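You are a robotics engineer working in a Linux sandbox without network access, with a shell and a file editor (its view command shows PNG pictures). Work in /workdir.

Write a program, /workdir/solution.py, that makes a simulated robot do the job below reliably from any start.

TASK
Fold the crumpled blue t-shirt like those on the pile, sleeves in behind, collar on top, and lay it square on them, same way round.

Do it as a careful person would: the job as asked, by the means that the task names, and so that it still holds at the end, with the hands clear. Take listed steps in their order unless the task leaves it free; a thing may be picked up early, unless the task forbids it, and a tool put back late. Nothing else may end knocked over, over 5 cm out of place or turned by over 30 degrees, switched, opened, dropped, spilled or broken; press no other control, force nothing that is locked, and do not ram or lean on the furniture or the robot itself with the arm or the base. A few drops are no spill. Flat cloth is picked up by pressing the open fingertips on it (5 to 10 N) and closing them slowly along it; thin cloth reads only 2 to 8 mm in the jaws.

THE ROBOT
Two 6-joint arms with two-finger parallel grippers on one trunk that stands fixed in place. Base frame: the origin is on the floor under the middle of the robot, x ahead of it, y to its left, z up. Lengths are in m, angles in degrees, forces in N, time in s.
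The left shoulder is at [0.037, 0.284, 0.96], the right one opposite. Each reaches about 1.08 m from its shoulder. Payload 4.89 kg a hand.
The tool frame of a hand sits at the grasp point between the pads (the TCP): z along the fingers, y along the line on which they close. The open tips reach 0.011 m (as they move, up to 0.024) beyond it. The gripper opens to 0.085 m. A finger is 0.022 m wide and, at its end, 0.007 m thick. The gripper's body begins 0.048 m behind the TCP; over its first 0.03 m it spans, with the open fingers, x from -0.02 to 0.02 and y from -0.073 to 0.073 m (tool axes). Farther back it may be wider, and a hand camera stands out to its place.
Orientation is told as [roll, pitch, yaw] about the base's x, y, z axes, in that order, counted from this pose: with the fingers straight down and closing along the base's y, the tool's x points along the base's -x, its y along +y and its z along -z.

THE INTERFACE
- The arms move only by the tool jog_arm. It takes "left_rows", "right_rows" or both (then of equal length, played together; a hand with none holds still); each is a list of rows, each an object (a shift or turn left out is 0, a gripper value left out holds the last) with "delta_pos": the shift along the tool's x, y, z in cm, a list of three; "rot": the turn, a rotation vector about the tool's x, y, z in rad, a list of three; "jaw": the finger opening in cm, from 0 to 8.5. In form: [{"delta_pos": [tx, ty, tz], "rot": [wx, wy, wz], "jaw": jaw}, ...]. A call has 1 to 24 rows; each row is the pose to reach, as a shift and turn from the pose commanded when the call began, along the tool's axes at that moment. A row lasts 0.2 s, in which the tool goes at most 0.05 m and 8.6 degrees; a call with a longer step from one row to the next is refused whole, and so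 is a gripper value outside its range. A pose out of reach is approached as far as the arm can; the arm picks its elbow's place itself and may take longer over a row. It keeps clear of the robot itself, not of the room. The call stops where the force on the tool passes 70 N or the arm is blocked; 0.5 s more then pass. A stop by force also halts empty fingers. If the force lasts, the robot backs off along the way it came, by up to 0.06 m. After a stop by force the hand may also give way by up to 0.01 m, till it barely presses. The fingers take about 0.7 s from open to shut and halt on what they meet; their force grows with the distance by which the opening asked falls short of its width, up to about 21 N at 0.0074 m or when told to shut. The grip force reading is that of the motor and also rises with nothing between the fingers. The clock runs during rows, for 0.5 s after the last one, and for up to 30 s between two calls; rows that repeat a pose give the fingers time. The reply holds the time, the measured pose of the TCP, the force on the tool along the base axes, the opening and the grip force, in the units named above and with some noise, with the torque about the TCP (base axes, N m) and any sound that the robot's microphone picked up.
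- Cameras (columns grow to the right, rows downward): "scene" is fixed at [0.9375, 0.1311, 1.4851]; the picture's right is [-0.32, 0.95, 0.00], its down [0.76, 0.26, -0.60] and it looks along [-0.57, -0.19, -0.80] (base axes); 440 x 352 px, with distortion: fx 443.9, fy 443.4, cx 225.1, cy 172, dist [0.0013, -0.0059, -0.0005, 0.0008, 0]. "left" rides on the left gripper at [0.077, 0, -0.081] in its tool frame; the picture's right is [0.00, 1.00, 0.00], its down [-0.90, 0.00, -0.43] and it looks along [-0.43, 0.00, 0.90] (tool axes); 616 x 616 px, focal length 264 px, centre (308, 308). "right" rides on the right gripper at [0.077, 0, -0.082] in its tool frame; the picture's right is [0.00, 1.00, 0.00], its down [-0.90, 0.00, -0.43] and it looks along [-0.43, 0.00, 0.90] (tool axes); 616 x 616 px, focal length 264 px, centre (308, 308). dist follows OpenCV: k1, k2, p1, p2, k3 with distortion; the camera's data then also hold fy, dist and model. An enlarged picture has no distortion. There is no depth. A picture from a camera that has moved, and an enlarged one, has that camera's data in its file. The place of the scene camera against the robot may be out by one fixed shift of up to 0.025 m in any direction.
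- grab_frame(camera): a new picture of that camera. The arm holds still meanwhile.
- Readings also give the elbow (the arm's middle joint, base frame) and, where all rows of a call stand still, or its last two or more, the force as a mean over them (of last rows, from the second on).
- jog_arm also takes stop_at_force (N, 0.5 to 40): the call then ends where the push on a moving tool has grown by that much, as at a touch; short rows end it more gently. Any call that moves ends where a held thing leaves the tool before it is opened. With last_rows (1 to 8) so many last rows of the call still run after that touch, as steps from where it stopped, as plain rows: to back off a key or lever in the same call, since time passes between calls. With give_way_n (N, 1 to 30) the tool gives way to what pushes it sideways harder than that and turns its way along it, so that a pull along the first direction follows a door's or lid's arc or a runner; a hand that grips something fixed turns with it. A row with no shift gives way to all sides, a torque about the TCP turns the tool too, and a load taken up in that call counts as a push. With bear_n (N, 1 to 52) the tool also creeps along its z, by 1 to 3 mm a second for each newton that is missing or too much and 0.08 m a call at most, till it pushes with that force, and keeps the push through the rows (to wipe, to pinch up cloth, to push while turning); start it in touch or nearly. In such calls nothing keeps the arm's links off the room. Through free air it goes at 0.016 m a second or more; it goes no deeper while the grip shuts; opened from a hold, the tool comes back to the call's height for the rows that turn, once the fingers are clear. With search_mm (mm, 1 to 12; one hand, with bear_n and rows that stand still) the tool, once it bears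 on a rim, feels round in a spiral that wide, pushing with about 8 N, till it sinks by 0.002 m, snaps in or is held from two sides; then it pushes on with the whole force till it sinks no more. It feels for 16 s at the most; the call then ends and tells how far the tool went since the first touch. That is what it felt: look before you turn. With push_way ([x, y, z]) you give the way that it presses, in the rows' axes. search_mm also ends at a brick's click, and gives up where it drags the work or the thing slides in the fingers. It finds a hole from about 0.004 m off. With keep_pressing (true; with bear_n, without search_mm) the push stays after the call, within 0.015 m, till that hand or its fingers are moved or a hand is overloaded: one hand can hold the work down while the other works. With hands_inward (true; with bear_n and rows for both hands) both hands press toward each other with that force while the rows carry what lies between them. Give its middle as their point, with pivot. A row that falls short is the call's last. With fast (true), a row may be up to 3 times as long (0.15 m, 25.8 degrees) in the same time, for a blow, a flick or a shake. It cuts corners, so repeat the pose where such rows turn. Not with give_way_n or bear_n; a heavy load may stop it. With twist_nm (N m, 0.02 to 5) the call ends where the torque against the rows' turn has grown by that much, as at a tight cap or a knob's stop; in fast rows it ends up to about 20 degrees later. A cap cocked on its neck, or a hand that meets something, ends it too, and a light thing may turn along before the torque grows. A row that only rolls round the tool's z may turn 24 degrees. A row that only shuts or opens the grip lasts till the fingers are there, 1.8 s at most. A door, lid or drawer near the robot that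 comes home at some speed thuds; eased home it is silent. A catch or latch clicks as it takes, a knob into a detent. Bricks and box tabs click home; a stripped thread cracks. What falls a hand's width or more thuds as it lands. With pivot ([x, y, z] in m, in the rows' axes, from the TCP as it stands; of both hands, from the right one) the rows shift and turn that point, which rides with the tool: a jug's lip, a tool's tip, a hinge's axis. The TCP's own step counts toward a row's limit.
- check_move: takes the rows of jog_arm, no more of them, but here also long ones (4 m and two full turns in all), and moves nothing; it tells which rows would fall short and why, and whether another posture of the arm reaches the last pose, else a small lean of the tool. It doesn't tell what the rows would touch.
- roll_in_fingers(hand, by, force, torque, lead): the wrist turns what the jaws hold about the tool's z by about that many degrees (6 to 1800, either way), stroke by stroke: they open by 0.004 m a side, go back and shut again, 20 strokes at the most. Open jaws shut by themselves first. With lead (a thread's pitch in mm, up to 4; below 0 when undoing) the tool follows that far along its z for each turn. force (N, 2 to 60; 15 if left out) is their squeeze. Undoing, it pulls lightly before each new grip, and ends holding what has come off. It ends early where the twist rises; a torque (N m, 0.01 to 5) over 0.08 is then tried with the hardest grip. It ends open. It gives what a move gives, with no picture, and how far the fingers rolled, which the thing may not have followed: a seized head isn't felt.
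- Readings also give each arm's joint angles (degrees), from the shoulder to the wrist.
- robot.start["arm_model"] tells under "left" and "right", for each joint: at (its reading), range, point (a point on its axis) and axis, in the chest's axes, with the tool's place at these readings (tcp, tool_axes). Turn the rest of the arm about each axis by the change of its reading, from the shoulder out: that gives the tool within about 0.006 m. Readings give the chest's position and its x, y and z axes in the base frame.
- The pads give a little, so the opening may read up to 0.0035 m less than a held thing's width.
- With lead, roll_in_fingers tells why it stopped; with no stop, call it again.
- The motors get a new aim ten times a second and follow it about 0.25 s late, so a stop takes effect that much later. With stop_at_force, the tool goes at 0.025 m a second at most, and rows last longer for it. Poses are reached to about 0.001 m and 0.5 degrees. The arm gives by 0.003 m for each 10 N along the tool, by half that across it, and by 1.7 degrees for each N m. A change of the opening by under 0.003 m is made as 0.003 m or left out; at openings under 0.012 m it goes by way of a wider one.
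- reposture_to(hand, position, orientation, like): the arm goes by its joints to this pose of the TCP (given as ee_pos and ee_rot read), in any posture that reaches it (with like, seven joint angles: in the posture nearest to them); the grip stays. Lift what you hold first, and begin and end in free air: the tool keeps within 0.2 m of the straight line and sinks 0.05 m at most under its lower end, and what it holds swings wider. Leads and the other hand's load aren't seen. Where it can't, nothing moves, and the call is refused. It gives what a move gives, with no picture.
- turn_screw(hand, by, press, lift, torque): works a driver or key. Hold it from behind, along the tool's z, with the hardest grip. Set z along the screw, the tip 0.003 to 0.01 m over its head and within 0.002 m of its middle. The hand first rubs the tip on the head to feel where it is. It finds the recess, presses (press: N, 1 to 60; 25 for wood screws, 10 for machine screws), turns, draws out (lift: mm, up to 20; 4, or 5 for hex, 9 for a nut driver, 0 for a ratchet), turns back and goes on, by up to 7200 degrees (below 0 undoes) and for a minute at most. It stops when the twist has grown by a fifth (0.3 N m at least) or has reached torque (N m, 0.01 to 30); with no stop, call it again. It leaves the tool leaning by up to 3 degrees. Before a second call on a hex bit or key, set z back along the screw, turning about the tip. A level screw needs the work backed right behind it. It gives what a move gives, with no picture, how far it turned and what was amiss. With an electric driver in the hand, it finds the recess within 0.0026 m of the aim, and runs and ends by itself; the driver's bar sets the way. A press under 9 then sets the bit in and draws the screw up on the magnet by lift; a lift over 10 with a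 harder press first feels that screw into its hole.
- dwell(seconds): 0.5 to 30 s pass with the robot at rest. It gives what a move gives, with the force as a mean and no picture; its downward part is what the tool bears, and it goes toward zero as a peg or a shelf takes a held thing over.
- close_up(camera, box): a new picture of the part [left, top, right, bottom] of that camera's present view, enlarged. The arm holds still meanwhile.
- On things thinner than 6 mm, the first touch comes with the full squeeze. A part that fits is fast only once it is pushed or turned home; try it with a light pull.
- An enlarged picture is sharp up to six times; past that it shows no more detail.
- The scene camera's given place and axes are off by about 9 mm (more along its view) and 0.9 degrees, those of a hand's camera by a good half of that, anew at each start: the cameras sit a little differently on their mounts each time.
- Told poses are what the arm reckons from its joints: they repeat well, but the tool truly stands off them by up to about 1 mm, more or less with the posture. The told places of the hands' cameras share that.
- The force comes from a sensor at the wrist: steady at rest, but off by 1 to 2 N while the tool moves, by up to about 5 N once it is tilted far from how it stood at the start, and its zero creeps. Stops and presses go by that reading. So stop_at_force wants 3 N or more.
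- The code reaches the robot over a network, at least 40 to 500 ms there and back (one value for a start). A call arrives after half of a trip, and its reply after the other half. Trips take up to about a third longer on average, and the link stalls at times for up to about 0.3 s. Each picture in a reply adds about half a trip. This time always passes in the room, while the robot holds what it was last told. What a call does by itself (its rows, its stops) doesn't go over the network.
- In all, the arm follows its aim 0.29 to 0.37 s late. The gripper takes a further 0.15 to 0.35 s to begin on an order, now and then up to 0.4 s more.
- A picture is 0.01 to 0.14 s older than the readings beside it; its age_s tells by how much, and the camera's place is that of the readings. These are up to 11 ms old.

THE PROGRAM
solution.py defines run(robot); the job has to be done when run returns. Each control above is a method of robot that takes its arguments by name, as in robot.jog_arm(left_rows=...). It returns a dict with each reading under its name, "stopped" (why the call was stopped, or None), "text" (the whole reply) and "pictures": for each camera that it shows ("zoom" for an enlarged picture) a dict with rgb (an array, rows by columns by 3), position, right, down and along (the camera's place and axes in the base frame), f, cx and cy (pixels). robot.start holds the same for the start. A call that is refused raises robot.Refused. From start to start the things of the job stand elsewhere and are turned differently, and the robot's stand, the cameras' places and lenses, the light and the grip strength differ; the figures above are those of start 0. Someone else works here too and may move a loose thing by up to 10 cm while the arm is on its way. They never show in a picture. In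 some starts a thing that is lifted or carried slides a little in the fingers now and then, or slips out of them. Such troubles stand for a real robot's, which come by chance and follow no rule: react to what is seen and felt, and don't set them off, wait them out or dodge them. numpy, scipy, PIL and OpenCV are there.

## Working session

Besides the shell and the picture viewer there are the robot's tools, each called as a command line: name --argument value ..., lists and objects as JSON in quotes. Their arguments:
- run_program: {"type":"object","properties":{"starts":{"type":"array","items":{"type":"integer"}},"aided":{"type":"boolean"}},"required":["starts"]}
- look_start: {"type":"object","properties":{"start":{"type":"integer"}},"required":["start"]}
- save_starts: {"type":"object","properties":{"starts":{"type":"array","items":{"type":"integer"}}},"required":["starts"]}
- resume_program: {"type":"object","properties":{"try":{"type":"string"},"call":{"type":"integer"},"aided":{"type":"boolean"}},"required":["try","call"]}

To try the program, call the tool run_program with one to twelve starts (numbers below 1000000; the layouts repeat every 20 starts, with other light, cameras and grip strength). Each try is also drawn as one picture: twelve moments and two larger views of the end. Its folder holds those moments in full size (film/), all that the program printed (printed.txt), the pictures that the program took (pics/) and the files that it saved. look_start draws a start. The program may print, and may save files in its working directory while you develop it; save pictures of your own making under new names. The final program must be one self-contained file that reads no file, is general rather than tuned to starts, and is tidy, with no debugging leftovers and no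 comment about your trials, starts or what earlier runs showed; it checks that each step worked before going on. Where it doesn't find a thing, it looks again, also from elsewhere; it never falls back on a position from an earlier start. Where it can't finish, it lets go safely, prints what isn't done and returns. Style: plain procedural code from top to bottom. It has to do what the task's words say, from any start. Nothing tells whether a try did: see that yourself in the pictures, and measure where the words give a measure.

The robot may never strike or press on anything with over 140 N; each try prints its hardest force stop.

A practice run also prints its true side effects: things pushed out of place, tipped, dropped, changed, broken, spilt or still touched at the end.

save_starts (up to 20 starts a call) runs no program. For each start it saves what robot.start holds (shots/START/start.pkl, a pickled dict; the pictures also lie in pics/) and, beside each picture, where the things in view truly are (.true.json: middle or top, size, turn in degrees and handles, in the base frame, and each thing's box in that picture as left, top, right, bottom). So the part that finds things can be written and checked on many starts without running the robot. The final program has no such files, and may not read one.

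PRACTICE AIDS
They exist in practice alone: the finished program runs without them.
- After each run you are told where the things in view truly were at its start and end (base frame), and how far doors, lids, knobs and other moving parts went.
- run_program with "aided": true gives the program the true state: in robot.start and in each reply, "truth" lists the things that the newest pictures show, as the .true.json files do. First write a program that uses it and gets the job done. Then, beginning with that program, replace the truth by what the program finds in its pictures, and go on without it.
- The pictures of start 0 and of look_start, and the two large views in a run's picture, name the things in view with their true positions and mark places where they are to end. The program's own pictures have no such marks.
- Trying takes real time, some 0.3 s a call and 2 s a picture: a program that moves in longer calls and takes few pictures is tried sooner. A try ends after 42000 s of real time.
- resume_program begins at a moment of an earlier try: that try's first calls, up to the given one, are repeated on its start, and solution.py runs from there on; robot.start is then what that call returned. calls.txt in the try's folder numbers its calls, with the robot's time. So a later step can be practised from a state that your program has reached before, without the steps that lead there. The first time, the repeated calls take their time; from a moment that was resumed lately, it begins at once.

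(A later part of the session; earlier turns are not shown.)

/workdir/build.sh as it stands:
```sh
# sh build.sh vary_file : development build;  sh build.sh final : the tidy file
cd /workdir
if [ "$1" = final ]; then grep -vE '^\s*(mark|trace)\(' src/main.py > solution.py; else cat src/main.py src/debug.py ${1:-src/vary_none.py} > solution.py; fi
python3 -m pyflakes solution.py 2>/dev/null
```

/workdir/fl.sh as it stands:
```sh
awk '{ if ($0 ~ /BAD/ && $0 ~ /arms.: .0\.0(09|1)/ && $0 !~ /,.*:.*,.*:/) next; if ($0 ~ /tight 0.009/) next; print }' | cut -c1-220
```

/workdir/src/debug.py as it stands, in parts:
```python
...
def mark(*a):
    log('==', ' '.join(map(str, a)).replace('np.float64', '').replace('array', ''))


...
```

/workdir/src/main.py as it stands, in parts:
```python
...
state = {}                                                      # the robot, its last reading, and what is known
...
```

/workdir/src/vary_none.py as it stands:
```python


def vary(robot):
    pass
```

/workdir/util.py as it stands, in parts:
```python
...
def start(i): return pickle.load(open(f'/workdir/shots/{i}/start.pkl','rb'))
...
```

```bash
cd /workdir && sed -n 1,520p src/main.py
```

```text
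"""Fold a crumpled t-shirt onto the pile of folded ones.

The shirt is shaken out by a diagonal until its shoulders lie free. The pile, which stands out of the right
hand's reach, is slid in front of the robot, and the shirt is drawn over it face up. Its lower part and then
its two sides are folded behind, so that it ends on the pile, and the pile is slid back to where it stood.
"""
import cv2
import numpy as np
from scipy import ndimage
from scipy.spatial.transform import Rotation

UP = np.array([0.0, 0.0, 1.0])
HANDS = ('left', 'right')
OTHER = {'left': 'right', 'right': 'left'}
SIDE = {'left': 1, 'right': -1}
TOP, PILE_TOP = 0.74, 0.779                                     # heights of the table and of the pile
state = {}                                                      # the robot, its last reading, and what is known


class Failed(Exception):
    """A step could not be done."""


# ---------------------------------------------------------------- geometry

def at(xy, z):
    return np.append(xy, z)


def way(degrees):
    return np.array([np.cos(np.radians(degrees)), np.sin(np.radians(degrees))])


def heading(v):
    return float(np.degrees(np.arctan2(v[1], v[0])))


def wrap(degrees, period=360):
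    return (degrees + period / 2) % period - period / 2


def spot(frame, u, v):
    """The place u ahead (toward the collar) and v to the left in a frame (origin, heading)."""
    origin, angle = frame
    return origin + np.multiply.outer(u, way(angle)) + np.multiply.outer(v, way(angle + 90))


def local(frame, points):
    return (points - frame[0]) @ np.stack([way(frame[1]), way(frame[1] + 90)], 1)


def box_gap(points, low, high):
    return np.linalg.norm(np.maximum(np.maximum(low - points, points - high), 0), axis=-1)


def aimed(yaw, lean):
    """Tool axes with level jaws, the fingers leaning from straight down toward the heading yaw."""
    angles = np.stack(np.broadcast_arrays(0.0, -np.asarray(lean, float), yaw), -1)
    return Rotation.from_euler('xyz', angles, degrees=True).as_matrix() * [-1, 1, -1]


# ---------------------------------------------------------------- room for the arms

TABLE = np.array([0.41, -0.2, 0.70]), np.array([1.21, 1.0, TOP])
PANEL = np.array([0.455, -0.25, 0]), np.array([1.23, -0.2, 1.30])
STAND = np.array([-0.2, -0.6, 0.0]), np.array([0.17, 0.6, 0.8])
BASES = {'left': np.array([0.06, 0.42, 0.96]), 'right': np.array([0.06, -0.42, 0.96])}

# An arm is covered by balls from the shoulder to the fingertips: their radii, and the
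# extra room that each keeps from the other arm and from the table.
RADII = np.array([0.085] + [0.06] * 5 + [0.045] * 7 + [0.058] * 3 + [0.05, 0.055, 0.045, 0.045] + [0.022] * 4)
BERTH = np.array([0.01] * 3 + [0.022] + [0.01] * 9 + [0.0] * 3 + [0.01] * 6 + [0.024, 0.01])
HEADROOM = np.array([0.012] * 18 + [-0.01] * 5)

# The aims (yaw, lean) that a hand may take.
YAWS, LEANS = (g.ravel() for g in np.meshgrid(np.arange(-180, 180, 10.0), np.arange(-100, 101, 10.0)))
FRAMES = aimed(YAWS, LEANS)


def place(hand):
    return np.array(state['reading'][hand + '_ee_pos'], float)


def axes(hand):
    return Rotation.from_euler('xyz', state['reading'][hand + '_ee_rot'], degrees=True).as_matrix() * [-1, 1, -1]


def aim_of(hand):
    frame = axes(hand)
    yaw = heading(frame[:2, 1]) - 90
    return wrap(yaw), float(np.degrees(np.arctan2(frame[:2, 2] @ way(yaw), -frame[2, 2])))


def posture(hand, tcp, frames):
    """For each tool frame: the balls that cover the arm, its room to its own limits, and the roll of its wrist."""
    side, base = -SIDE[hand], BASES[hand]
    across, closing, fingers = frames[..., 0], frames[..., 1], frames[..., 2]
    wrist = tcp - 0.242 * fingers
    radius = np.linalg.norm((wrist - base)[:, :2], axis=1)
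    swing = np.arctan2(wrist[:, 1] - base[1], wrist[:, 0] - base[0]) - side * np.arcsin(np.minimum(0.134 / radius, 1))
    ahead = np.stack([np.cos(swing), np.sin(swing), 0 * swing], 1)
    inward = side * np.cross(UP, ahead)
    link = np.cross(fingers, side * inward)
    bend = np.linalg.norm(link, axis=1)
    link /= bend[:, None] + 1e-9
    forearm = wrist - 0.1 * link - 0.127 * inward
    out, high = ((forearm - base) * ahead).sum(1), forearm[:, 2] - base[2]
    reach = np.hypot(out, high)
    fold = np.arccos(np.clip((reach ** 2 - 0.425 ** 2 - 0.392 ** 2) / (2 * 0.425 * 0.392), -1, 1))
    rise = np.arctan2(out, high) - np.arctan2(0.392 * np.sin(fold), 0.425 + 0.392 * np.cos(fold))
    elbow = base + 0.425 * (np.sin(rise)[:, None] * ahead + np.cos(rise)[:, None] * UP)
    roll = np.arctan2((link * closing).sum(1), -(link * across).sum(1))
    balls = [base + (elbow - base) * t + 0.138 * inward for t in (0, 0.55, 0.78)]
    balls += [elbow + t * inward for t in (0.165, 0.07, -0.03)]
    balls += [elbow + (forearm - elbow) * t for t in np.linspace(0.125, 1, 8)]
    balls += [forearm - 0.015 * inward, forearm + 0.06 * inward, wrist - 0.1 * link, wrist]
    balls += [tcp - 0.17 * fingers, tcp - 0.11 * fingers] + [tcp - 0.06 * fingers + s * closing for s in (-0.04, 0.04)]
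    balls += [tcp - 0.09 * fingers + 0.075 * across, tcp + 0 * fingers]
    limits = [(0.816 - reach) * 2, (reach - 0.15) / 2, (radius - 0.17) / 2, (bend - 0.3) / 4, (np.radians(168) - abs(roll)) / 4]
    return np.stack(balls), np.min(limits, 0), roll


def body(hand, tcp=None, frame=None):
    """The balls of an arm, as it stands or with the tool at tcp and in that frame."""
    if tcp is None:
        tcp, frame = place(hand), axes(hand)
    return posture(hand, tcp, frame[None])[0][:, 0]


def room(hand, tcp, frames, other):
    """How much room (m) the arm has with the tool at tcp, for each tool frame; other is the other arm's body."""
    balls, limits, _ = posture(hand, np.asarray(tcp, float), frames)
    radii = RADII[:, None]
    apart = np.sqrt(np.abs((balls ** 2).sum(-1)[..., None] + (other ** 2).sum(-1) - 2 * balls @ other.T))
    gaps = [limits, ((apart - RADII - BERTH).min(-1) - radii - BERTH[:, None]).min(0),
            (box_gap(balls, *PANEL) - radii).min(0), (box_gap(balls, *STAND) - radii)[6:-4].min(0) - 0.03]
    for box in (TABLE, state.get('pile_box', TABLE)):
        gaps.append(((box_gap(balls, *box) - radii)[:-1] - HEADROOM[:, None]).min(0))
    return np.min(gaps, 0)


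def crowding(hand, tcp, other):
    return 40 * np.maximum(1 - room(hand, tcp, FRAMES, other) / 0.035, 0) ** 2


def turning(yaw, lean):
    return (wrap(YAWS[:, None] - yaw) ** 2 + (LEANS[:, None] - lean) ** 2) / 900


def stepping(yaw, lean):
    cost = turning(yaw, lean)
    return (cost + 30 * np.maximum(cost - 1.2, 0)).astype('f4')


STEPPING = stepping(YAWS, LEANS)


def plan(hand, points, others, last, like):
    """The hand's aim at each point: turning little, with room, near like and ending at last where these are given."""
    cost, trail, rolled = np.zeros(1), [], posture(hand, place(hand), axes(hand)[None])[2]
    for point, other in zip(points, others):
        roll = posture(hand, point, FRAMES)[2].astype('f4')
        total = (STEPPING if trail else stepping(*aim_of(hand))) + cost.astype('f4')
        total[np.abs(roll[:, None] - rolled) > 2] += 3000
        trail.append(total.argmin(1))
        cost, rolled = total.min(1) + crowding(hand, point, other) + 0.02 * (LEANS / 30) ** 2, roll
        if like is not None:
            cost = cost + 0.3 * turning(*like)[:, 0]
    if last is not None:
        cost = cost + 5000 * turning(*last)[:, 0]
    chosen = [cost.argmin()]
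    for back in reversed(trail[1:]):
        chosen.insert(0, back[chosen[0]])
    aims = [(YAWS[k], LEANS[k]) for k in chosen]
    return aims if last is None else aims[:-1] + [last]


def choose_aims(points, ends, like):
    """Plan the aims of one hand, or of both in turn from several first guesses until the arms have room."""
    count, plans = len(next(iter(points.values()))), []
    for first, lean in (('left', 45), ('right', 80), ('left', 10), ('right', 45)) if len(points) == 2 else ((*points, 0),):
        second, aims = OTHER[first], {}
        bodies = {second: [body(second, p, aimed(heading(p - BASES[second]), lean)) for p in points[second]]
                  if second in points else [body(second)] * count}
        for hand in (first, second, first) if second in points else (first,):
            aims[hand] = plan(hand, points[hand], bodies[OTHER[hand]], ends.get(hand), like.get(hand))
            bodies[hand] = [body(hand, p, aimed(*aim)) for p, aim in zip(points[hand], aims[hand])]
        least = min(room(hand, p, aimed(*aim)[None], other)[0] for hand in aims
                    for p, aim, other in zip(points[hand], aims[hand], bodies[OTHER[hand]]))
        plans.append((least, aims))
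        if least > 0.015:
            break
    least, aims = max(plans, key=lambda p: p[0])
    mark('tight', round(least, 3), len(plans)) if least < 0.01 else None
    if least < -0.003:
        raise Failed('the arms find no way with room')
    return aims


def working_aims(spots):
    """Aims with room for the hands at their spots (hand -> point, heading to close across or None, yaw wished)."""
    costs = {}
    for hand, (point, along, yaw) in spots.items():
        other = body(OTHER[hand]) + (9 if OTHER[hand] in spots else 0)
        costs[hand] = crowding(hand, point, other) + (wrap(YAWS - yaw) / 60) ** 2
        costs[hand] += (LEANS / 60) ** 2 if along is None else (LEANS / 15) ** 2 + (wrap(YAWS - along, 180) / 15) ** 2
    chosen = {hand: cost.argmin() for hand, cost in costs.items()}
    if len(spots) == 2:
        lefts = np.argsort(costs['left'])[:24]
        pairs = np.array([costs['left'][k] + costs['right'] + sum(
            crowding('right', spots['right'][0] + lift * UP, body('left', spots['left'][0] + lift * UP, FRAMES[k]))
            for lift in (0, 0.06)) for k in lefts])
        chosen = {'left': lefts[pairs.min(1).argmin()], 'right': pairs.min(0).argmin()}
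    bodies = {hand: body(hand, spots[hand][0], FRAMES[chosen[hand]]) if hand in spots else body(hand) for hand in HANDS}
    if any(room(hand, spots[hand][0], FRAMES[[k]], bodies[OTHER[hand]])[0] < 0.005 for hand, k in chosen.items()):
        raise Failed('the cloth lies out of reach')
    return {hand: (YAWS[k], LEANS[k]) for hand, k in chosen.items()}


# ---------------------------------------------------------------- moving

def jog(rows, **options):
    """Run rows (hand -> list) and keep the reading; a hand that loses its cloth fails the step."""
    try:
        state['reading'] = state['robot'].jog_arm(**{hand + '_rows': r for hand, r in rows.items()}, **options)
    except state['robot'].Refused as refusal:
        raise Failed(f'a move was refused ({refusal})') from refusal
    trace('jog_arm', state['reading'])
    stopped = state['reading']['stopped'] or ''
    lost = {hand for hand in state['holding'] if 'left the tool' in stopped and hand + ' hand' in stopped}
    state['holding'] -= lost
    if lost:
        raise Failed('the cloth slipped out of the fingers')
    return stopped


def play(poses, jaw=None, **options):
    """Run the hands through poses (hand -> list of (position, axes)), one pose a row."""
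    count = len(next(iter(poses.values())))
    for part in np.array_split(range(count), int(np.ceil(count / 24))):
        rows = {}
        for hand, track in poses.items():
            origin, frame = place(hand), axes(hand)
            rows[hand] = [{'delta_pos': (100 * frame.T @ (track[k][0] - origin)).tolist(),
                           'rot': Rotation.from_matrix(frame.T @ track[k][1]).as_rotvec().tolist()} for k in part]
            if jaw is not None:
                rows[hand][0]['jaw'] = jaw
        if jog(rows, **options) and 'stop_at_force' in options:
            return
        if any(np.linalg.norm(place(hand) - track[part[-1]][0]) > 0.015 for hand, track in poses.items()):
            raise Failed('an arm could not follow its path')


def move(paths, speed=0.24, ends=None, like=None, jaw=None, **options):
    """Move the hands together through their points (hand -> list of positions, equally many), turning them for room."""
    corners = {hand: np.vstack([place(hand), np.array(path, float)]) for hand, path in paths.items()}
    legs = np.max([np.linalg.norm(np.diff(c, axis=0), axis=1) for c in corners.values()], 0)
    cuts = np.ceil(legs / min(0.08, legs.sum() / (9 if ends else 4) + 1e-4) + 1e-6)
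    shares = np.concatenate([[0]] + [i + np.arange(1, n + 1) / n for i, n in enumerate(cuts)])
    points = {hand: resample(shares, np.arange(len(c)), c) for hand, c in corners.items()}
    tracks = {}
    for hand, aims in choose_aims({hand: p[1:] for hand, p in points.items()}, ends or {}, like or {}).items():
        aims = np.array([aim_of(hand)] + aims)
        aims[:, 0] = np.degrees(np.unwrap(np.radians(aims[:, 0])))
        tracks[hand] = np.hstack([points[hand], aims])
    if speed > 0.25:
        options['fast'] = True
    steps = np.array([np.diff(track, axis=0) for track in tracks.values()])
    needs = np.maximum(np.linalg.norm(steps[..., :3], axis=-1) / (0.2 * speed),
                       np.linalg.norm(steps[..., 3:], axis=-1) / (14 if speed > 0.25 else 7.5))
    clock = np.concatenate([[0], np.cumsum(needs.max(0) + 1e-6)])
    ticks = np.linspace(0, clock[-1], int(np.ceil(clock[-1])) + 1)[1:]
    rows = {hand: resample(ticks, clock, track) for hand, track in tracks.items()}
    play({hand: list(zip(r[:, :3], aimed(r[:, 3], r[:, 4]))) for hand, r in rows.items()}, jaw, **options)


def resample(wanted, given, values):
    return np.stack([np.interp(wanted, given, column) for column in values.T], 1)


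def follow(stations, **options):
    """Move both hands through stations (each hand -> position)."""
    move({hand: [station[hand] for station in stations] for hand in HANDS}, **options)


def shift(offsets, speed=0.2):
    """Move the hands straight by their offsets, without turning them."""
    count = max(1, int(np.ceil(max(np.linalg.norm(o) for o in offsets.values()) / (0.2 * speed))))
    play({hand: [(place(hand) + np.array(offset) * (i + 1) / count, axes(hand)) for i in range(count)]
          for hand, offset in offsets.items()})


def grip(hands, opening):
    jog({hand: [{'jaw': opening}] for hand in hands})


def width(hand):
    return state['reading'][hand + '_gripper_width']


def rest_right():
    if place('right')[0] > 0.32 or place('right')[1] > -0.1:
        move({'right': [(0.4, 0.12, 0.98), (0.29, -0.16, 1.08)]}, speed=0.45, like={'right': (20, 0)})


def park_right():
    """Bring the right hand round the near edge of the panel."""
    here = place('right')
    if here[0] > 0.43 and here[1] > -0.38:
        shift({'right': [0, -0.38 - here[1], 0]})
    shift({'right': [0.32 - here[0], 0, 0]})
    move({'right': [(0.28, -0.2, 1.1)]}, speed=0.45, ends={'right': (20, 0)})


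# ---------------------------------------------------------------- seeing

def polyline(corners):
    corners = np.array(corners, float)
    run_up = np.concatenate([[0], np.cumsum(np.linalg.norm(np.diff(corners, axis=0), axis=1))])
    return resample(np.arange(0, run_up[-1], 0.005), run_up, corners)


def mirrored(half):
    return half + [(u, -v) for u, v in reversed(half)]


# Outlines of such a shirt in the frame of its chest print, whose origin is the middle of the line of text.
NECKLINE = [(0.243, 0.135), (0.262, 0.086), (0.278, 0.074), (0.263, 0.055), (0.256, 0.02)]
SHOULDER = polyline([(0.12, 0.33), (0.213, 0.205)] + NECKLINE + [(u, -v) for u, v in NECKLINE[:0:-1]])
YOKE = polyline([(0.02, 0.3), (0.13, 0.35)] + mirrored([(0.213, 0.205)] + NECKLINE))
FOLDED = polyline(mirrored([(-0.085, 0), (-0.085, 0.134), (0.228, 0.139)] + [(u - 0.011, v) for u, v in NECKLINE]))
MIDDLE, PILE_HALF = 0.089, np.array([0.174, 0.136])             # a folded shirt's middle, and half its length and width
TEXT_WIDTH = 0.187

# Pictures are turned into maps of the table on this grid.
CORNER, CELL, CELLS = np.array([0.30, -0.30]), 0.002, (470, 600)
GRID = np.stack(np.meshgrid(*[CORNER[k] + CELL * np.arange(CELLS[k]) for k in (0, 1)], indexing='ij'), -1)
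CLEAR_ROWS = 342                                                # rows of a hand's picture that the open fingers leave free


def look(hand):
    mark('picture')
    return state['robot'].grab_frame(camera=hand)['pictures'][hand]


def view_from(xy, height, lean=0):
    """A picture from the left hand's camera, held over xy."""
    rise = place('left') + np.clip(height - place('left')[2], 0, 0.1) * UP
    move({'left': [rise, (xy[0], xy[1] - 0.077, height)]}, speed=0.45, ends={'left': (-90, lean)}, jaw=8.5)
    return look('left')


def project(picture, points):
    offset = np.asarray(points, float) - picture['position']
    depth = np.maximum(offset @ picture['along'], 1e-3)
    return np.stack([picture['cx'] + picture['f'] * (offset @ picture['right']) / depth,
                     picture['cy'] + picture['f'] * (offset @ picture['down']) / depth], -1)


def pile_corners(margin=0.0):
    return spot(state['pile'], *(np.array([[-1, -1], [-1, 1], [1, 1], [1, -1]]) * (PILE_HALF + margin)).T)


def note_pile(frame):
    state['pile'] = frame
    state['pile_box'] = at(pile_corners().min(0), TOP), at(pile_corners().max(0), PILE_TOP)


def survey(picture, height, without_pile=False):
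    """Maps of the level at that height: where there is blue cloth, and where its white print is."""
    free = np.zeros(picture['rgb'].shape[:2], 'u1')
    free[:CLEAR_ROWS] = 1
    if without_pile:
        prism = [at(p, z) for p in pile_corners(0.02) for z in (TOP, PILE_TOP)]
        cv2.fillConvexPoly(free, cv2.convexHull(project(picture, prism).round().astype('i4')), 0)
    pixel = project(picture, np.dstack([GRID, np.full(CELLS, height)])).astype('f4')
    free = cv2.remap(free, pixel[..., 0], pixel[..., 1], cv2.INTER_NEAREST) > 0
    free &= (GRID[..., 1] > TABLE[0][1]) & (GRID[..., 0] < 1.2)
    sharp = cv2.remap(picture['rgb'].astype('f4'), pixel[..., 0], pixel[..., 1], cv2.INTER_LINEAR)
    light = np.log(cv2.GaussianBlur(sharp, (0, 0), 1.0) + 4)
    blue = (light[..., 2] - light[..., 1] > 0.06) & (light[..., 2] - light[..., 0] > 0.22) & free
    blue = cv2.morphologyEx(blue.astype('u1'), cv2.MORPH_OPEN, np.ones((2, 2), 'u1')) > 0
    if blue.sum() < 300:
        return np.zeros((2, *CELLS), bool)
    white = (sharp[..., 0] > 1.75 * np.median(sharp[blue, 0]) + 10) & (light[..., 2] - light[..., 1] > -0.1)
    white &= ndimage.binary_fill_holes(ndimage.binary_closing(blue, iterations=8)) & free
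    return ndimage.binary_fill_holes(blue | ndimage.binary_dilation(white)), white


def pieces(mask):
    """The connected parts of a map, the largest first."""
    _, labels, stats, _ = cv2.connectedComponentsWithStats(mask.astype('u1'))
    return [labels == 1 + k for k in np.argsort(-stats[1:, 4]) if stats[1 + k, 4] > 300]


def covered(mask, points):
    cell = np.clip(((points - CORNER) / CELL).round().astype(int), 0, np.array(CELLS) - 1)
    return mask[cell[..., 0], cell[..., 1]]


def edge_along(mask, start, direction, reach):
    """How far the mask goes on from start in that direction, up to reach."""
    steps = np.arange(0, reach, 0.001)
    inside = covered(mask, start + steps[:, None] * direction)
    return reach if inside.all() else steps[np.argmin(inside)]


def tip_toward(points, direction):
    """Where to pinch the point of the cloth that lies farthest that way, and which way it points."""
    tip = points[np.argmax(points @ direction)]
    near = np.linalg.norm(points - tip, axis=1)
    return points[near < 0.03].mean(0), heading(tip - points[near < 0.05].mean(0))


def read_print(white):
    """The frame of a chest print (a line of text under an emblem) and how much of its width and height shows."""
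    points = GRID[white]
    if len(points) < 120:
        return None
    angles = np.arange(-90, 90, 0.5)
    rows = points @ way(angles)
    counts = np.stack([np.histogram(r - r.mean(), np.arange(-0.3, 0.3, 0.002))[0] for r in rows.T]).astype(float)
    bands = ndimage.uniform_filter1d(counts, 9, axis=1)
    near = np.abs(wrap(angles - angles[bands.max(1).argmax()], 180)) < 8
    best = np.argmax((ndimage.gaussian_filter1d(counts, 1, axis=1) ** 2).sum(1) * near)
    angle, level = angles[best], rows[:, best].mean() - 0.299 + 0.002 * bands[best].argmax()
    text = np.abs(rows[:, best] - level) < 0.016
    if text.all() or not text.any():
        return None
    if np.median(rows[~text, best]) < level:
        angle = wrap(angle + 180)
    uv = local((np.zeros(2), angle), points)
    low, high = np.percentile(uv[text, 1], [0.5, 99.5])
    middle, top = uv[text, 0].mean(), np.percentile(uv[~text, 0], 99)
    across = (low + high) / 2 if high - low > TEXT_WIDTH - 0.008 else high - TEXT_WIDTH / 2
    return {'frame': (spot((np.zeros(2), angle), middle, across), angle), 'width': high - low, 'height': top - middle}


def prints(white):
    """The chest prints on a map, the largest first."""
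    if not white.any():
        return []
    found = [read_print(white & near) for near in pieces(ndimage.distance_transform_edt(~white) < 17)]
    return [label for label in found if label]


def fit_outline(mask, shape, frame, reach, turn):
    """Lay the points shape (u, v) on the outline of mask, near frame: the best frame and its mean miss."""
    gaps = np.minimum(np.abs(ndimage.distance_transform_edt(mask) - ndimage.distance_transform_edt(~mask)) * CELL, 0.02)
    for step in (0.005, 0.001):
        offsets = np.stack(np.meshgrid(*[np.arange(-reach, reach + 1e-6, step)] * 2), -1).reshape(-1, 2)
        fits = [(covered(gaps, spot((frame[0], angle), *shape.T) + offsets[:, None]).mean(1), angle)
                for angle in frame[1] + np.linspace(-turn, turn, 13)]
        misses, angle = min(fits, key=lambda fit: fit[0].min())
        frame, reach, turn = (frame[0] + offsets[misses.argmin()], angle), 0.006, turn / 5
    return frame, misses.min()


def find_pile():
    """Measure the middle and the heading of the bare pile by its print and outline, from straight above it."""
    guess, worst = (state['pile'][0], 0.012) if 'pile' in state else (np.array([0.72, 0.55]), 0.009)
    for offset, height in (((0, 0), 1.22), ((0, 0), 1.4), ((0.1, 0.2), 1.35), ((0, -0.2), 1.35)):
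        over = guess + offset
        for _ in range(2):
            cloth, white = survey(view_from(over, height), PILE_TOP)
            fits = [fit_outline(cloth, FOLDED, label['frame'], 0.015, 4) for label in prints(white)]
            mark('pile', [(np.round(spot(f, MIDDLE, 0), 3), round(f[1], 1), round(miss, 4)) for f, miss in fits])
            frames = [(spot(frame, MIDDLE, 0), frame[1]) for frame, miss in fits if miss < worst]
            if not frames:
                break
            frame = min(frames, key=lambda f: np.linalg.norm(f[0] - guess))
            if np.abs(frame[0] - over).max() < 0.08:
                return note_pile(frame)
            over, height = frame[0], 1.22
    raise Failed('the pile is not to be found')


def find_stack():
    """Measure the middle and the heading of the pile with the folded shirt on it."""
    for height in (1.25, 1.4):
        stack = pieces(survey(view_from(state['pile'][0], height), PILE_TOP + 0.005)[0])
        if stack:
            middle, size, angle = cv2.minAreaRect(GRID[stack[0]].astype('f4'))
            mark('stack', np.round(middle, 3), round(wrap(angle, 90), 1), np.round(sorted(size), 3))
            return note_pile((np.array(middle), state['pile'][1] + wrap(angle - state['pile'][1], 90)))
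    raise Failed('the pile is not to be found')


def find_cloth():
    """The maps of the shirt and of its print, seen from above the free part of the table."""
    for over, height, lean in (((0.68, 0.24), 1.28, 11), ((0.72, 0.4), 1.45, 0), ((0.72, 0.75), 1.45, 0)):
        cloth, white = survey(view_from(over, height, lean), TOP + 0.006, without_pile=True)
        if pieces(cloth):
            return pieces(cloth)[0], white & pieces(cloth)[0]
    raise Failed('the shirt is not to be found')


def find_front(level):
    """A picture of the shirt on the pile and the frame of its print, which has to lie flat and in line with the pile."""
    for height in (0.48, 0.6):
        picture = view_from(spot(state['pile'], -0.02, -0.02), PILE_TOP + height)
        labels = [label for label in prints(survey(picture, level)[1]) if label['width'] > 0.08]
        if labels:
            break
    else:
        raise Failed('the front of the shirt does not show')
    frame = labels[0]['frame']
    mark('front', np.round(local(state['pile'], frame[0]), 3), round(frame[1] - state['pile'][1], 1), round(labels[0]['width'], 3), round(labels[0]['height'], 3))
    mark('shape', shape())
    if labels[0]['width'] < 0.15 or labels[0]['height'] < 0.1 or abs(wrap(frame[1] - state['pile'][1])) > 15:
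        raise Failed('the front of the shirt lies rumpled or askew')
    return picture, frame


# ---------------------------------------------------------------- handling cloth

TIP = 0.0235                                                    # how far the shut fingertips reach beyond the TCP


def ground(xy, margin=0.0):
```

```bash
cd /workdir && sed -n 520,900p src/main.py; cat src/debug.py
```

```text
def ground(xy, margin=0.0):
    """The height of the table or the pile at xy."""
    return PILE_TOP if (np.abs(local(state['pile'], xy)) < PILE_HALF + margin).all() else TOP


def gather(hands, opening, press):
    """Press the open fingertips on the cloth, close them slowly along it, and see to a firm grip."""
    jaws = [*np.linspace(opening, 0.6, 5).tolist(), 0.6]
    jog({hand: [{'delta_pos': (-100 * press * axes(hand)[2]).tolist(), 'jaw': jaw} for jaw in jaws] for hand in hands})
    grip(hands, 0)
    for _ in range(3):
        mark('grip', *[(hand, width(hand), state['reading'][hand + '_gripper_force'], state['reading'][hand + '_force'][2]) for hand in hands])
        weak = [hand for hand in hands if state['reading'][hand + '_gripper_force'] < 17]
        if not weak:
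            break
        jog({hand: [{'jaw': min(8.5, 100 * width(hand) + 0.42)}] for hand in weak})
        grip(weak, 0)


def pinch(spots, opening=3.5, press=0.002, depth=0.0, enough=0.0016):
    """Pinch up the cloth at the spots (hand -> xy, heading that the jaws close across, yaw wished).

    The cloth may lie depth high. A hand whose catch is not thick enough tries again, wider and harder.
    """
    aims = working_aims({hand: (at(xy, ground(xy) + 0.025), along, yaw) for hand, (xy, along, yaw) in spots.items()})
    frames = {hand: aimed(*aim) for hand, aim in aims.items()}
    touch = {hand: at(spots[hand][0], TOP) - TIP * f[:, 2] + 0.011 * abs(f[2, 0]) * UP for hand, f in frames.items()}
    above = {hand: ground(xy, 0.08) - TOP + depth + 0.012 for hand, (xy, _, _) in spots.items()}
    paths = {hand: [p + (above[hand] + 0.06) * UP, p + above[hand] * UP] for hand, p in touch.items()}
    if 'right' in spots and place('right')[0] < 0.35:
        for hand, p in touch.items():
            paths[hand].insert(0, (0.42, max(p[1], 0.1), 0.98) if hand == 'right' else (place(hand) + p) / 2 + 0.05 * UP)
    move(paths, speed=0.4, ends=aims, like=aims, jaw=opening)
    hands = list(spots)
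    for least in (enough, 0.0016, 0.0005):
        for hand in hands:
            heights = np.arange(place(hand)[2] - touch[hand][2] - 0.004, -0.0101, -0.004)
            play({hand: [(touch[hand] + height * UP, frames[hand]) for height in heights]}, stop_at_force=4)
            mark('pinch', hand, np.round(spots[hand][0], 3), aims[hand], 'z %.4f' % (place(hand)[2] - touch[hand][2]))
        gather(hands, opening, press)
        shift({hand: 0.014 * UP for hand in hands}, speed=0.07)
        mark('held', *[(hand, width(hand), state['reading'][hand + '_gripper_force']) for hand in hands])
        state['holding'] |= {hand for hand in hands if least < width(hand) < 0.025}
        hands = [hand for hand in hands if hand not in state['holding']]
        if not hands:
            return
        opening, press = opening + 0.6, press + 0.0005
        grip(hands, opening)
    raise Failed('the fingers caught no cloth')


def release(hands, opening):
    state['holding'] -= set(hands)
    grip(hands, opening)
    shift({hand: 0.06 * UP - 0.015 * axes(hand)[:, 2] for hand in hands}, speed=0.24)


def span_now():
    return np.linalg.norm(place('left') - place('right'))


def stretch(limit):
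    """Draw the right hand away from the left until the cloth is taut; the distance between the hands then."""
    move({'right': [place('left') + (place('right') - place('left')) * limit / span_now()]}, speed=0.1, stop_at_force=3)
    mark('span', round(span_now(), 3), kind('left'), kind('right'))
    return span_now()


def set_down(tips, aims):
    """Places of the hands with these aims that bring the shut fingertips to tips."""
    return {hand: tips[hand] - TIP * aimed(*aims[hand])[:, 2] for hand in tips}


# ---------------------------------------------------------------- sliding the pile

WORKPLACE = np.array([0.612, 0.33]), 2.0                        # where both hands reach all of the pile


def push_pile(axis, distance, turn, stoop):
    """Push the pile at its foot with the open left fingers, along its length (axis 0) or width (1), turning it on the way."""
    origin, angle = state['pile']
    course = angle + 90 * axis + 180 * (distance < 0)
    aside = np.clip(-0.029 * np.radians(turn) / abs(distance), -0.07, 0.07)
    shares = np.linspace(0, 1, 1 + int(np.ceil(max(abs(distance) / 0.015, abs(turn) / 3))))
    frames = [(origin + share * abs(distance) * way(course + turn / 2), course + share * turn) for share in shares]
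    path = np.array([at(spot(frame, -PILE_HALF[axis] - 0.017, aside), TOP + 0.019) for frame in frames])
    back = at(-0.03 * way(course), 0)
    flips, stoops = (g.ravel() for g in np.meshgrid([0, 180], np.arange(-30, 31, 10)))
    leans = np.where(flips, -stoops, stoops)
    rooms = np.min([room('left', p, aimed(frame[1] + flips, leans), body('right')) for p, frame in
                    ((path[0] + back, frames[0]), (path[0] + 0.06 * UP, frames[0]), (path[-1], frames[-1]))], 0)
    best = np.argmax(1000 * np.minimum(rooms, 0.012) - (stoops - stoop) ** 2 / 400 - abs(wrap(course + flips + 60)) / 200)
    aim = course + flips[best], leans[best]
    mark('push', axis, round(distance, 3), round(turn, 1), np.round(aim), round(rooms[best], 3))
    if rooms[best] < 0:
        raise Failed('the pile lies out of reach')
    move({'left': [path[0] + back + z * UP for z in (0.14, 0.07)]}, speed=0.45, ends={'left': aim}, like={'left': aim}, jaw=8.5)
    poses = [(path[0] + share * back + z * UP, aimed(*aim)) for share, z in ((1, 0.035), (1, 0.012), (1, 0), (0.5, 0))]
    poses += [(p, aimed(frame[1] + flips[best], leans[best])) for p, frame in zip(path, frames)]
    poses += [(path[-1] + share * back + z * UP, poses[-1][1]) for share, z in ((0, 0), (0.5, 0), (1, 0), (1, 0.03), (1, 0.07))]
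    note_pile((frames[-1][0], angle + turn))
    play({'left': poses})


def slide_pile(goal, find, order, stoop, near_enough):
    """Push the pile to the goal frame, along its axes in that order, looking after each push."""
    for _ in range(7):
        error, turn = local(state['pile'], goal[0]), wrap(goal[1] - state['pile'][1])
        off = [axis for axis in order if abs(error[axis]) > near_enough]
        if not off:
            return
        distance = error[off[0]]
        turn = np.clip(turn * abs(distance) / np.abs(error).sum(), -120 * abs(distance), 120 * abs(distance))
        holding = set(state['holding'])
        try:
            push_pile(off[0], distance, turn, stoop)
        except Failed:
            if state['holding'] != holding:
                raise
        find()
    raise Failed('the pile does not slide to its place')


def return_pile(find):
    """Slide the pile back to where it stood."""
    if 'home' in state:
        find()
        slide_pile(state['home'], find, (0, 1), 20, 0.022)
        del state['home']


# ---------------------------------------------------------------- shaking the shirt out

def carry(lefts, rights, span, **options):
    """Move the left hand through its points and the right through its (y, z), span away and nearer to the robot."""
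    lefts, rights = np.array(lefts, float), np.array(rights, float)
    x = lefts[:, 0] - np.sqrt(np.maximum(span ** 2 - ((lefts[:, 1:] - rights) ** 2).sum(1), 0.01))
    move({'left': lefts, 'right': np.c_[x, rights]}, like={'left': (-25, 35), 'right': (55, 45)}, **options)


def take_diagonal(xy, along):
    """Hang the shirt from the left hand's pinch at xy, and take the point that hangs lowest with the right."""
    pinch({'left': (xy, along, -30)}, opening=3, press=0.0015)
    move({'left': [(0.6, 0.16, 1.2), (0.48, 0.18, 1.56)], 'right': [place('right'), (0.3, -0.22, 1.12)]}, speed=0.32)
    drag = [(0.58, 0.2, 1.41), (0.85, 0.25, 1.18), (1.1, 0.29, 1.1), (0.97, 0.27, 1.02)]
    move({'left': drag, 'right': [place('right')] * 2 + [(0.42, 0.1, 1.1)] * 2}, ends={'right': (30, 15)})
    tail = pieces(survey(look('right'), TOP + 0.006, without_pile=True)[0])
    if not tail:
        move({'right': [(0.5, 0.1, 1.12)]}, ends={'right': (30, 40)})
        tail = pieces(survey(look('right'), TOP + 0.006, without_pile=True)[0])
    if not tail:
        raise Failed('the end of the hanging shirt is not to be seen')
    pinch({'right': (*tip_toward(GRID[tail[0]], way(205)), 40)}, press=0.0015)


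def lay_diagonal():
    """Stretch the shirt between the hands and draw it onto the table, so that its shoulders lie free."""
    carry([(0.96, 0.3, 1.08), (0.94, 0.38, 1.2)], [(0.13, 0.95), (0.14, 1.18)], min(0.6, span_now() + 0.04), speed=0.32)
    span = stretch(0.78) - 0.02
    far = 0.975 - 0.7 * max(0, 0.73 - span)
    carry([(0.92, 0.58, 1.3)], [(0.26, 1.28)], span)
    carry([(far - 0.015, 0.29, 1.1), (far, -0.07, 0.795)], [(0.08, 1.08), (-0.11, 0.88)], span, speed=0.3)
    release(HANDS, 8.5)


def spread():
    """Shake the shirt out until it lies face down with its shoulders free: its heading, and the near and the far shoulder."""
    while True:
        cloth, white = find_cloth()
        frame = fit_outline(cloth, YOKE, (np.array([0.675, -0.02]), 48.0), 0.08, 10)[0]
        frame, miss = fit_outline(cloth, SHOULDER, frame, 0.01, 3)
        mark('shoulder', np.round(frame[0], 3), round(frame[1], 1), round(miss, 4), white.sum())
        ahead, inner = way(frame[1]), spot(frame, 0.14, np.array([0.19, -0.18]))
        if white.sum() < 100 and miss < 0.0065 and covered(cloth, inner).all() and inner[1][0] < 0.96:
            return frame[1], *[p + (edge_along(cloth, p, ahead, 0.095) - 0.018) * ahead for p in inner]
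        points = GRID[cloth & (np.linalg.norm(GRID - BASES['left'][:2], axis=-1) < 1.04) & (GRID[..., 1] > -0.14)]
        if not len(points) or state['reading']['time_s'] > LAST_SHAKE:
            raise Failed('the shirt does not come to lie open')
        take_diagonal(*tip_toward(points, way(state.pop('tail', 100))))
        lay_diagonal()


# ---------------------------------------------------------------- folding

CROSS = -0.085                                                  # the cross fold, in the frame of the print
NEAR = -0.171                                                   # where it is laid, in the frame of the pile

# For each side: how far its fold lies from the middle of the print, and in the frame of the
# pile, how far ahead the left hand takes it and how far out it is laid.
SIDE_FOLDS = {'left': (0.125, 0.097, 0.133), 'right': (0.152, 0.087, 0.128)}


def take_shoulders(angle, near, far):
    """Take the near shoulder aside with the right hand, bring the pile up, and take the far shoulder with the left."""
    aside = at(far + 0.335 * way(179), 0.895)
    aims = working_aims({'left': (at(far, TOP + 0.025), angle + 105, -40), 'right': (aside, None, 0)})
    pinch({'right': (near, angle + 75, -40)})
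    move({'right': [place('right') + 0.05 * UP, aside]}, ends={'right': aims['right']})
    find_pile()
    state.setdefault('home', state['pile'])
    slide_pile(WORKPLACE, find_pile, (1, 0), 0, 0.022)
    rim = GRID[np.abs(CELL * ndimage.distance_transform_edt(find_cloth()[0]) - 0.017) < CELL]
    gaps = np.linalg.norm(rim - far, axis=1)
    if gaps.min(initial=1) > 0.06:
        raise Failed('the far shoulder has slid away')
    mark('far', np.round(far, 3), np.round(rim[gaps.argmin()] - far, 3))
    pinch({'left': (rim[gaps.argmin()], angle + 105, -40)})


def abreast(x, z, span):
    """Places of the hands side by side, in line with the pile."""
    return {hand: np.array([x, state['pile'][0][1] + SIDE[hand] * span / 2, z]) for hand in HANDS}


def lay_front():
    """Hang the shirt by its shoulders before the table and draw it over the pile, face up."""
    like = {'left': (100, 0), 'right': (60, 30)}
    turn = [{'left': (0.88, 0.06, 1.12), 'right': (0.57, 0.08, 1.12)}, {'left': (0.79, 0.34, 1.42), 'right': (0.54, 0.14, 1.42)}]
    follow(turn + [abreast(0.48, 1.42, 0.33), abreast(0.34, 1.34, 0.33)], speed=0.3, like=like)
    span = stretch(0.45) - 0.01
    sweep = [abreast(x, z, span - 0.02) for x, z in ((0.345, 1.12), (0.55, 0.925), (0.72, 0.845))]
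    follow(sweep + [abreast(0.762, 0.815, span)], like=like)
    release(HANDS, 5)
    rest_right()


def take_cross():
    """Take both ends of the cross fold, where they lie on the table beside the pile."""
    picture, frame = find_front(PILE_TOP + 0.004)
    ahead, across = local(state['pile'], spot(frame, CROSS, 0))
    if not -0.16 < ahead < -0.04 or abs(across) > 0.06:
        raise Failed('the shirt does not lie over the middle of the pile')
    cloth, spots = survey(picture, TOP + 0.006)[0], {}
    for hand, side in SIDE.items():
        edge = 0.08 + edge_along(cloth, spot(frame, CROSS + 0.015, side * 0.08), way(frame[1] + 90 * side), 0.145)
        clear = PILE_HALF[1] + 0.032 - side * across
        mark('side', round(edge, 3), round(clear, 3))
        spots[hand] = spot(frame, CROSS, side * max(edge - 0.02, clear)), frame[1] + 90, -90 if hand == 'left' else 70
    pinch(spots, opening=4.5, press=0.003, enough=0.0025)


def lay_cross():
    """Hang the shirt by its cross fold and lay it on the pile, over its own lower part."""
    taken = {hand: aim_of(hand) for hand in HANDS}

    def places(u, z, span):
        return {hand: at(spot(state['pile'], NEAR + u, SIDE[hand] * span / 2 - 0.035), PILE_TOP + z) for hand in HANDS}

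    lifts = [{hand: place(hand) + offset for hand in HANDS} for offset in ((0.01, 0, 0.06), (0.1, 0, 0.24))]
    follow(lifts + [places(0.2, 0.41, span_now())], like=taken)
    span = stretch(span_now() + 0.08) - 0.01
    aims = working_aims({hand: (p, taken[hand][0], taken[hand][0]) for hand, p in places(0, 0.04, span).items()})
    sweep = [places(u, z, span) for u, z in ((0.365, 0.39), (0.365, 0.345), (0.06, 0.055))]
    follow(sweep + [set_down(places(0, 0.008, span), aims)], speed=0.18, ends=aims, like=taken)
    release(HANDS, 2.5)
    rest_right()


def tuck(name, frame):
    """Lift the shirt along the fold line of that side and lay it down again, so that the side comes to lie behind."""
    pile, side, (fold, far, edge) = state['pile'], SIDE[name], SIDE_FOLDS[name]
    stations = {'left': far, 'right': NEAR + 0.014}
    frame = frame[0], (frame[1] + pile[1]) / 2
    lines = np.clip(local(pile, spot(frame, np.array(list(stations.values())) + MIDDLE, side * fold))[:, 1], -0.122, 0.122)
    pinch({hand: (spot(pile, stations[hand], line), pile[1], 0) for hand, line in zip(HANDS, lines)},
          opening=6.5, press=0.004, depth=0.012, enough=0.0025)
    taken = {hand: aim_of(hand) for hand in HANDS}

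    def tips(inward, z):
        return {hand: at(spot(pile, u + 0.006, side * (edge - inward)), PILE_TOP + z) for hand, u in stations.items()}

    def aims_at(points):
        return working_aims({hand: (p + TIP * UP, pile[1], taken[hand][0]) for hand, p in points.items()})

    lifted, laid = tips(0.22 + 0.02 * side, 0.18), tips(0, 0.011)
    high, low = aims_at(lifted), aims_at(laid)
    follow([set_down(lifted, high)], speed=0.2, ends=high, like=taken)
    follow([set_down(tips(0.03, 0.025), low), set_down(laid, low)], speed=0.14, ends=low, like=taken)
    release(HANDS, 2.5)
    rest_right()


def check_packet():
    """What is amiss with the folded shirt on the pile, or None."""
    picture, frame = find_front(PILE_TOP + 0.012)
    points = local(state['pile'], GRID[pieces(survey(picture, PILE_TOP + 0.005)[0])[0]])
    ahead, across = local(state['pile'], frame[0])
    if abs(ahead + MIDDLE) > 0.03 or abs(across) > 0.03:
        return 'the shirt is not folded about its middle'
    if (np.abs(points).max(0) > PILE_HALF + (0.042, 0.035)).any():
        return 'the shirt juts over the pile'
    for side in SIDE.values():
        edge = [(side * points[np.abs(points[:, 0] - u) < 0.003, 1]).max(initial=0) for u in np.arange(-0.13, 0.13, 0.004)]
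        mark('edge', side, round(np.median(edge), 3), round(max(edge), 3))
        if max(edge) - np.median(edge) > 0.012:
            return 'a corner sticks out of the folded shirt'
    return None


def fold_shirt():
    """Do the job up to the folded shirt on the pile; what is then amiss, or None."""
    take_shoulders(*spread())
    lay_front()
    take_cross()
    lay_cross()
    for name in HANDS:
        tuck(name, find_front(PILE_TOP + 0.008)[1])
    return check_packet()


# ---------------------------------------------------------------- starting over

LAST_START, LAST_SHAKE = 620, 880                               # times (s) after which no new attempt or shake begins


def clear_hands():
    """Lift the hands, and bring those that hold nothing out of the way."""
    free = [hand for hand in HANDS if hand != min(state['holding'], default=None)]
    state['holding'] -= set(free)
    grip(free, 4)
    move({hand: [place(hand) + np.clip(1.0 - place(hand)[2], 0.01, 0.1) * UP] for hand in HANDS})
    if 'right' in free:
        rest_right()
    if 'left' in free:
        move({'left': [(0.6, 0.5, 1.25)]}, speed=0.45)


def put_aside():
    """Lay the shirt on the free part of the table, tail toward the robot, from the hand that holds it or from the pile."""
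    clear_hands()
    if 'home' in state and not state['holding']:
        pinch({'left': (spot(state['pile'], 0.12, -0.05), state['pile'][1], 0)}, depth=0.03)
    paths = {'left': [(0.48, 0.12, 1.55), (0.56, 0.03, 1.4), (0.98, -0.02, 1.08), (0.96, -0.04, 0.84)],
             'right': [(0.44, 0.06, 1.48), (0.5, 0.04, 1.34), (0.78, 0.05, 1.05), (0.78, 0.05, 0.85)]}
    for hand in list(state['holding']):
        move({hand: paths[hand]})
        release([hand], 8.5)
        rest_right()
        state['tail'] = 175


def start_over():
    """Get the shirt off the pile and out of the hands, and the pile back to its place."""
    try:
        put_aside()
    except Failed:
        clear_hands()
        if state['holding']:
            raise
    return_pile(find_pile)


def run(robot):
    state.clear()
    state.update(robot=robot, reading=robot.start, holding=set())
    for attempt in range(6):
        folded = False
        try:
            if 'pile' in state:
                start_over()
            else:
                park_right()
                find_pile()
            amiss = fold_shirt()
            folded = True
        except Failed as failure:
            amiss = str(failure)
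        if not amiss or state['reading']['time_s'] > LAST_START:
            break
        print(f'Attempt {attempt + 1} fell short: {amiss}.')
    try:
        if folded:
            return_pile(find_stack)
        elif 'pile' in state:
            start_over()
    except Failed as failure:
        print(f'The pile may not be back in its place: {failure}.')
        state['holding'].clear()
        grip(HANDS, 8.5)
    print(f'The shirt is not neatly folded: {amiss}.' if amiss else 'The shirt lies folded on the pile.')


import time
T0 = time.time()


def log(*a):
    with open('log.txt', 'a') as f:
        print(*a, file=f)


def truth():
    for t in state['reading'].get('truth', []) or []:
        if 'own_corners' in t:
            return t


def shape():
    t = truth()
    if t:
        return np.round(1000 * local(state['pile'], np.array(t['corners'])[:, :2])).astype(int).tolist(), t.get('top_z')


class Cut(BaseException):
    pass


def trace(name, r):
    state['n'] = state.get('n', 0) + 1
    t = truth()
    log(f"#{state['n']} t={r['time_s']} w={time.time()-T0:.0f}", *[f"{h[0]}:{r[h+'_ee_pos']} a({aim_of(h)[0]:.0f},{aim_of(h)[1]:.0f}) F{r[h+'_force']} w{1000*r[h+'_gripper_width']:.1f} g{r[h+'_gripper_force']}" for h in HANDS],
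        '\n     T %s n%s open %s' % (t['own_corners'], t['neck'], t['lies_open']) if t else '')
    for k in r:
        if not k.startswith(('stopped', 'stops')) and k not in ('text', 'time_s', 'truth', 'pictures', 'arm_model') and not k.startswith(('left_', 'right_', 'chest', 'left joints', 'right joints')):
            log('  !!', k, r[k])
    if r['stopped'] and 'as much as was asked' not in r['stopped']:
        log('  !! stopped:', r['stopped'])
    if r['time_s'] > CUT:
        raise Cut()


def mark(*a):
    log('==', ' '.join(map(str, a)).replace('np.float64', '').replace('array', ''))


def kind(hand):
    t = truth()
    if t:
        d = np.linalg.norm(np.array(t['own_corners']) - place(hand), axis=1)
        return f'{hand[0]}{d.argmin()}:{d.min():.3f}'


def _init(self, *a):
    Exception.__init__(self, *a)
    mark('FAILED', *a)


Failed.__init__ = _init
_run, CUT = run, 9999


def run(robot):
    try:
        vary(robot)
        _run(robot)
    except Cut:
        print('cut')
    except Exception as e:
        import traceback
        log(traceback.format_exc())
        print('ERR', repr(e)[:100])
```

```bash
cd /workdir && cat > src/vary017.py <<'EOF'


def vary(robot):
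    global CUT, park_right
    xs = np.array([0.5912, 0.5376, 0.5919, 0.6207, 0.5693, 0.5316, 0.6429, 0.533, 0.5365, 0.5884, 0.5279, 0.5452])
    k = int(np.abs(xs - robot.start['left_ee_pos'][0]).argmin())
    CUT = 430
    if k >= 8:
        old = park_right

        def park_right():
            old()
            state['tail'] = [200, 10, 270, 150][k - 8]
        mark('variant', k)
EOF
sh build.sh src/vary017.py; python3 -W ignore t1.py 0 0 1 2 3 8 9 10 11 | sh fl.sh | tail -40; cat t1.py | head -60
```

```text
1 t=2 3 r[ 0.32 -0.23  1.06](0,0) BAD {'right panel': (0.003, 0)}
The shirt lies folded on the pile.
case 0 None think 10 t 266
The shirt lies folded on the pile.
case 1 None think 11 t 293
The shirt lies folded on the pile.
case 2 None think 11 t 271
The shirt lies folded on the pile.
case 3 None think 12 t 267
1 t=2 3 r[ 0.67 -0.38  1.11](0,0) BAD {'right panel': (-0.001, 0)}
The shirt lies folded on the pile.
case 8 None think 12 t 272
The shirt lies folded on the pile.
case 9 None think 12 t 270
1 t=2 3 r[ 0.32 -0.22  1.05](0,0) BAD {'right panel': (-0.0, 0)}
The shirt lies folded on the pile.
case 10 None think 12 t 289
The shirt lies folded on the pile.
case 11 None think 11 t 271
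import mock, numpy as np, sys, inspect
W=(230,230,240)
def dry(case,home,verbose,slip=None):
    m=mock.load()
    def poly(fr,pts): return m.spot(fr,*np.array(pts,float).T)
    def label(fr,z): return [(poly(fr,[(-.01,-.093),(-.01,.093),(.01,.093),(.01,-.093)]),z,W),(poly(fr,[(.025,-.012),(.025,.012),(.123,.025),(.123,-.025)]),z,W)]
    top=[(0,.24),(-.01,.285),(.13,.35),(.215,.205)]+m.NECKLINE
    def scene(s):
        stack=inspect.stack(); names=[f.function for f in stack]
        p=m.state.get('pile',home); pf=(m.spot(p,-0.089,0),p[1]); base=[(m.spot(pf,*m.FOLDED.T),0.779,mock.BLUE)]; out=base+label(pf,0.779)
        def tri(tip,d):
            tip=np.array(tip); d=m.way(d); e=np.array([-d[1],d[0]]); return [([tip,tip+0.2*d+0.1*e,tip+0.2*d-0.1*e],0.745,mock.BLUE)]
        if 'find_stack' in names or 'find_pile' in names: return out
        if 'take_diagonal' in names: s.hung=True; return tri((0.52,0.06),25)+out
        if 'take_shoulders' in names or 'spread' in names and getattr(s,'hung',0):
            s.hung=False
            return [(poly((np.array([0.68,-0.03]),48.),[(-.2,0.05),(-.2,.24)]+m.mirrored(top)[:-3]+[(0.1,-0.27)]),0.745,mock.BLUE)]+out
        if 'find_front' in names:
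            if 'take_cross' in names:
                s.k=0
                fr=(m.spot(p,-0.04,0.02*(case%3-1)),p[1]+3); sh=m.mirrored([(-.15,0),(-.15,.22)]+top)
            else:
                s.k=getattr(s,'k',0)+1
                fr=(m.spot(p,-0.09,[0,(-0.045,-0.075)[case//6%2],0.012,0][s.k]),p[1]+1); sh=m.mirrored([(-.085,0),(-.085,.22)]+top)
                if 'check_packet' in names: sh=m.FOLDED
            return base+[(poly(fr,sh),0.745,mock.BLUE)]+label(fr,0.785)
        return (tri((0.53,0.03),0) if 'tail' in m.state else tri((0.69,0.06),270))+out
    r=mock.Mock(case%20,scene,verbose=verbose); r.slip=slip
    m.run(r); print('case',case,slip,'think %.0f t %.0f'%(r.think,r.t)); 
    L=open('log.txt').read()
    print(''.join(l for l in open('log.txt') if not l.startswith('#') and 'picture' not in l and (verbose or 'Traceback' in L or 'tight' in l or 'FAILED' in l)),end='')
if __name__=='__main__':
    piles=[(np.array([0.7,0.515]),-3.),(np.array([0.69,0.6]),14.),(np.array([0.69,0.55]),3.)]
    for k,c in enumerate(sys.argv[2:]):
        c,*slip=c.split(':'); c=int(c)
        dry(c,piles[c%3],k<int(sys.argv[1]),slip or None)
```

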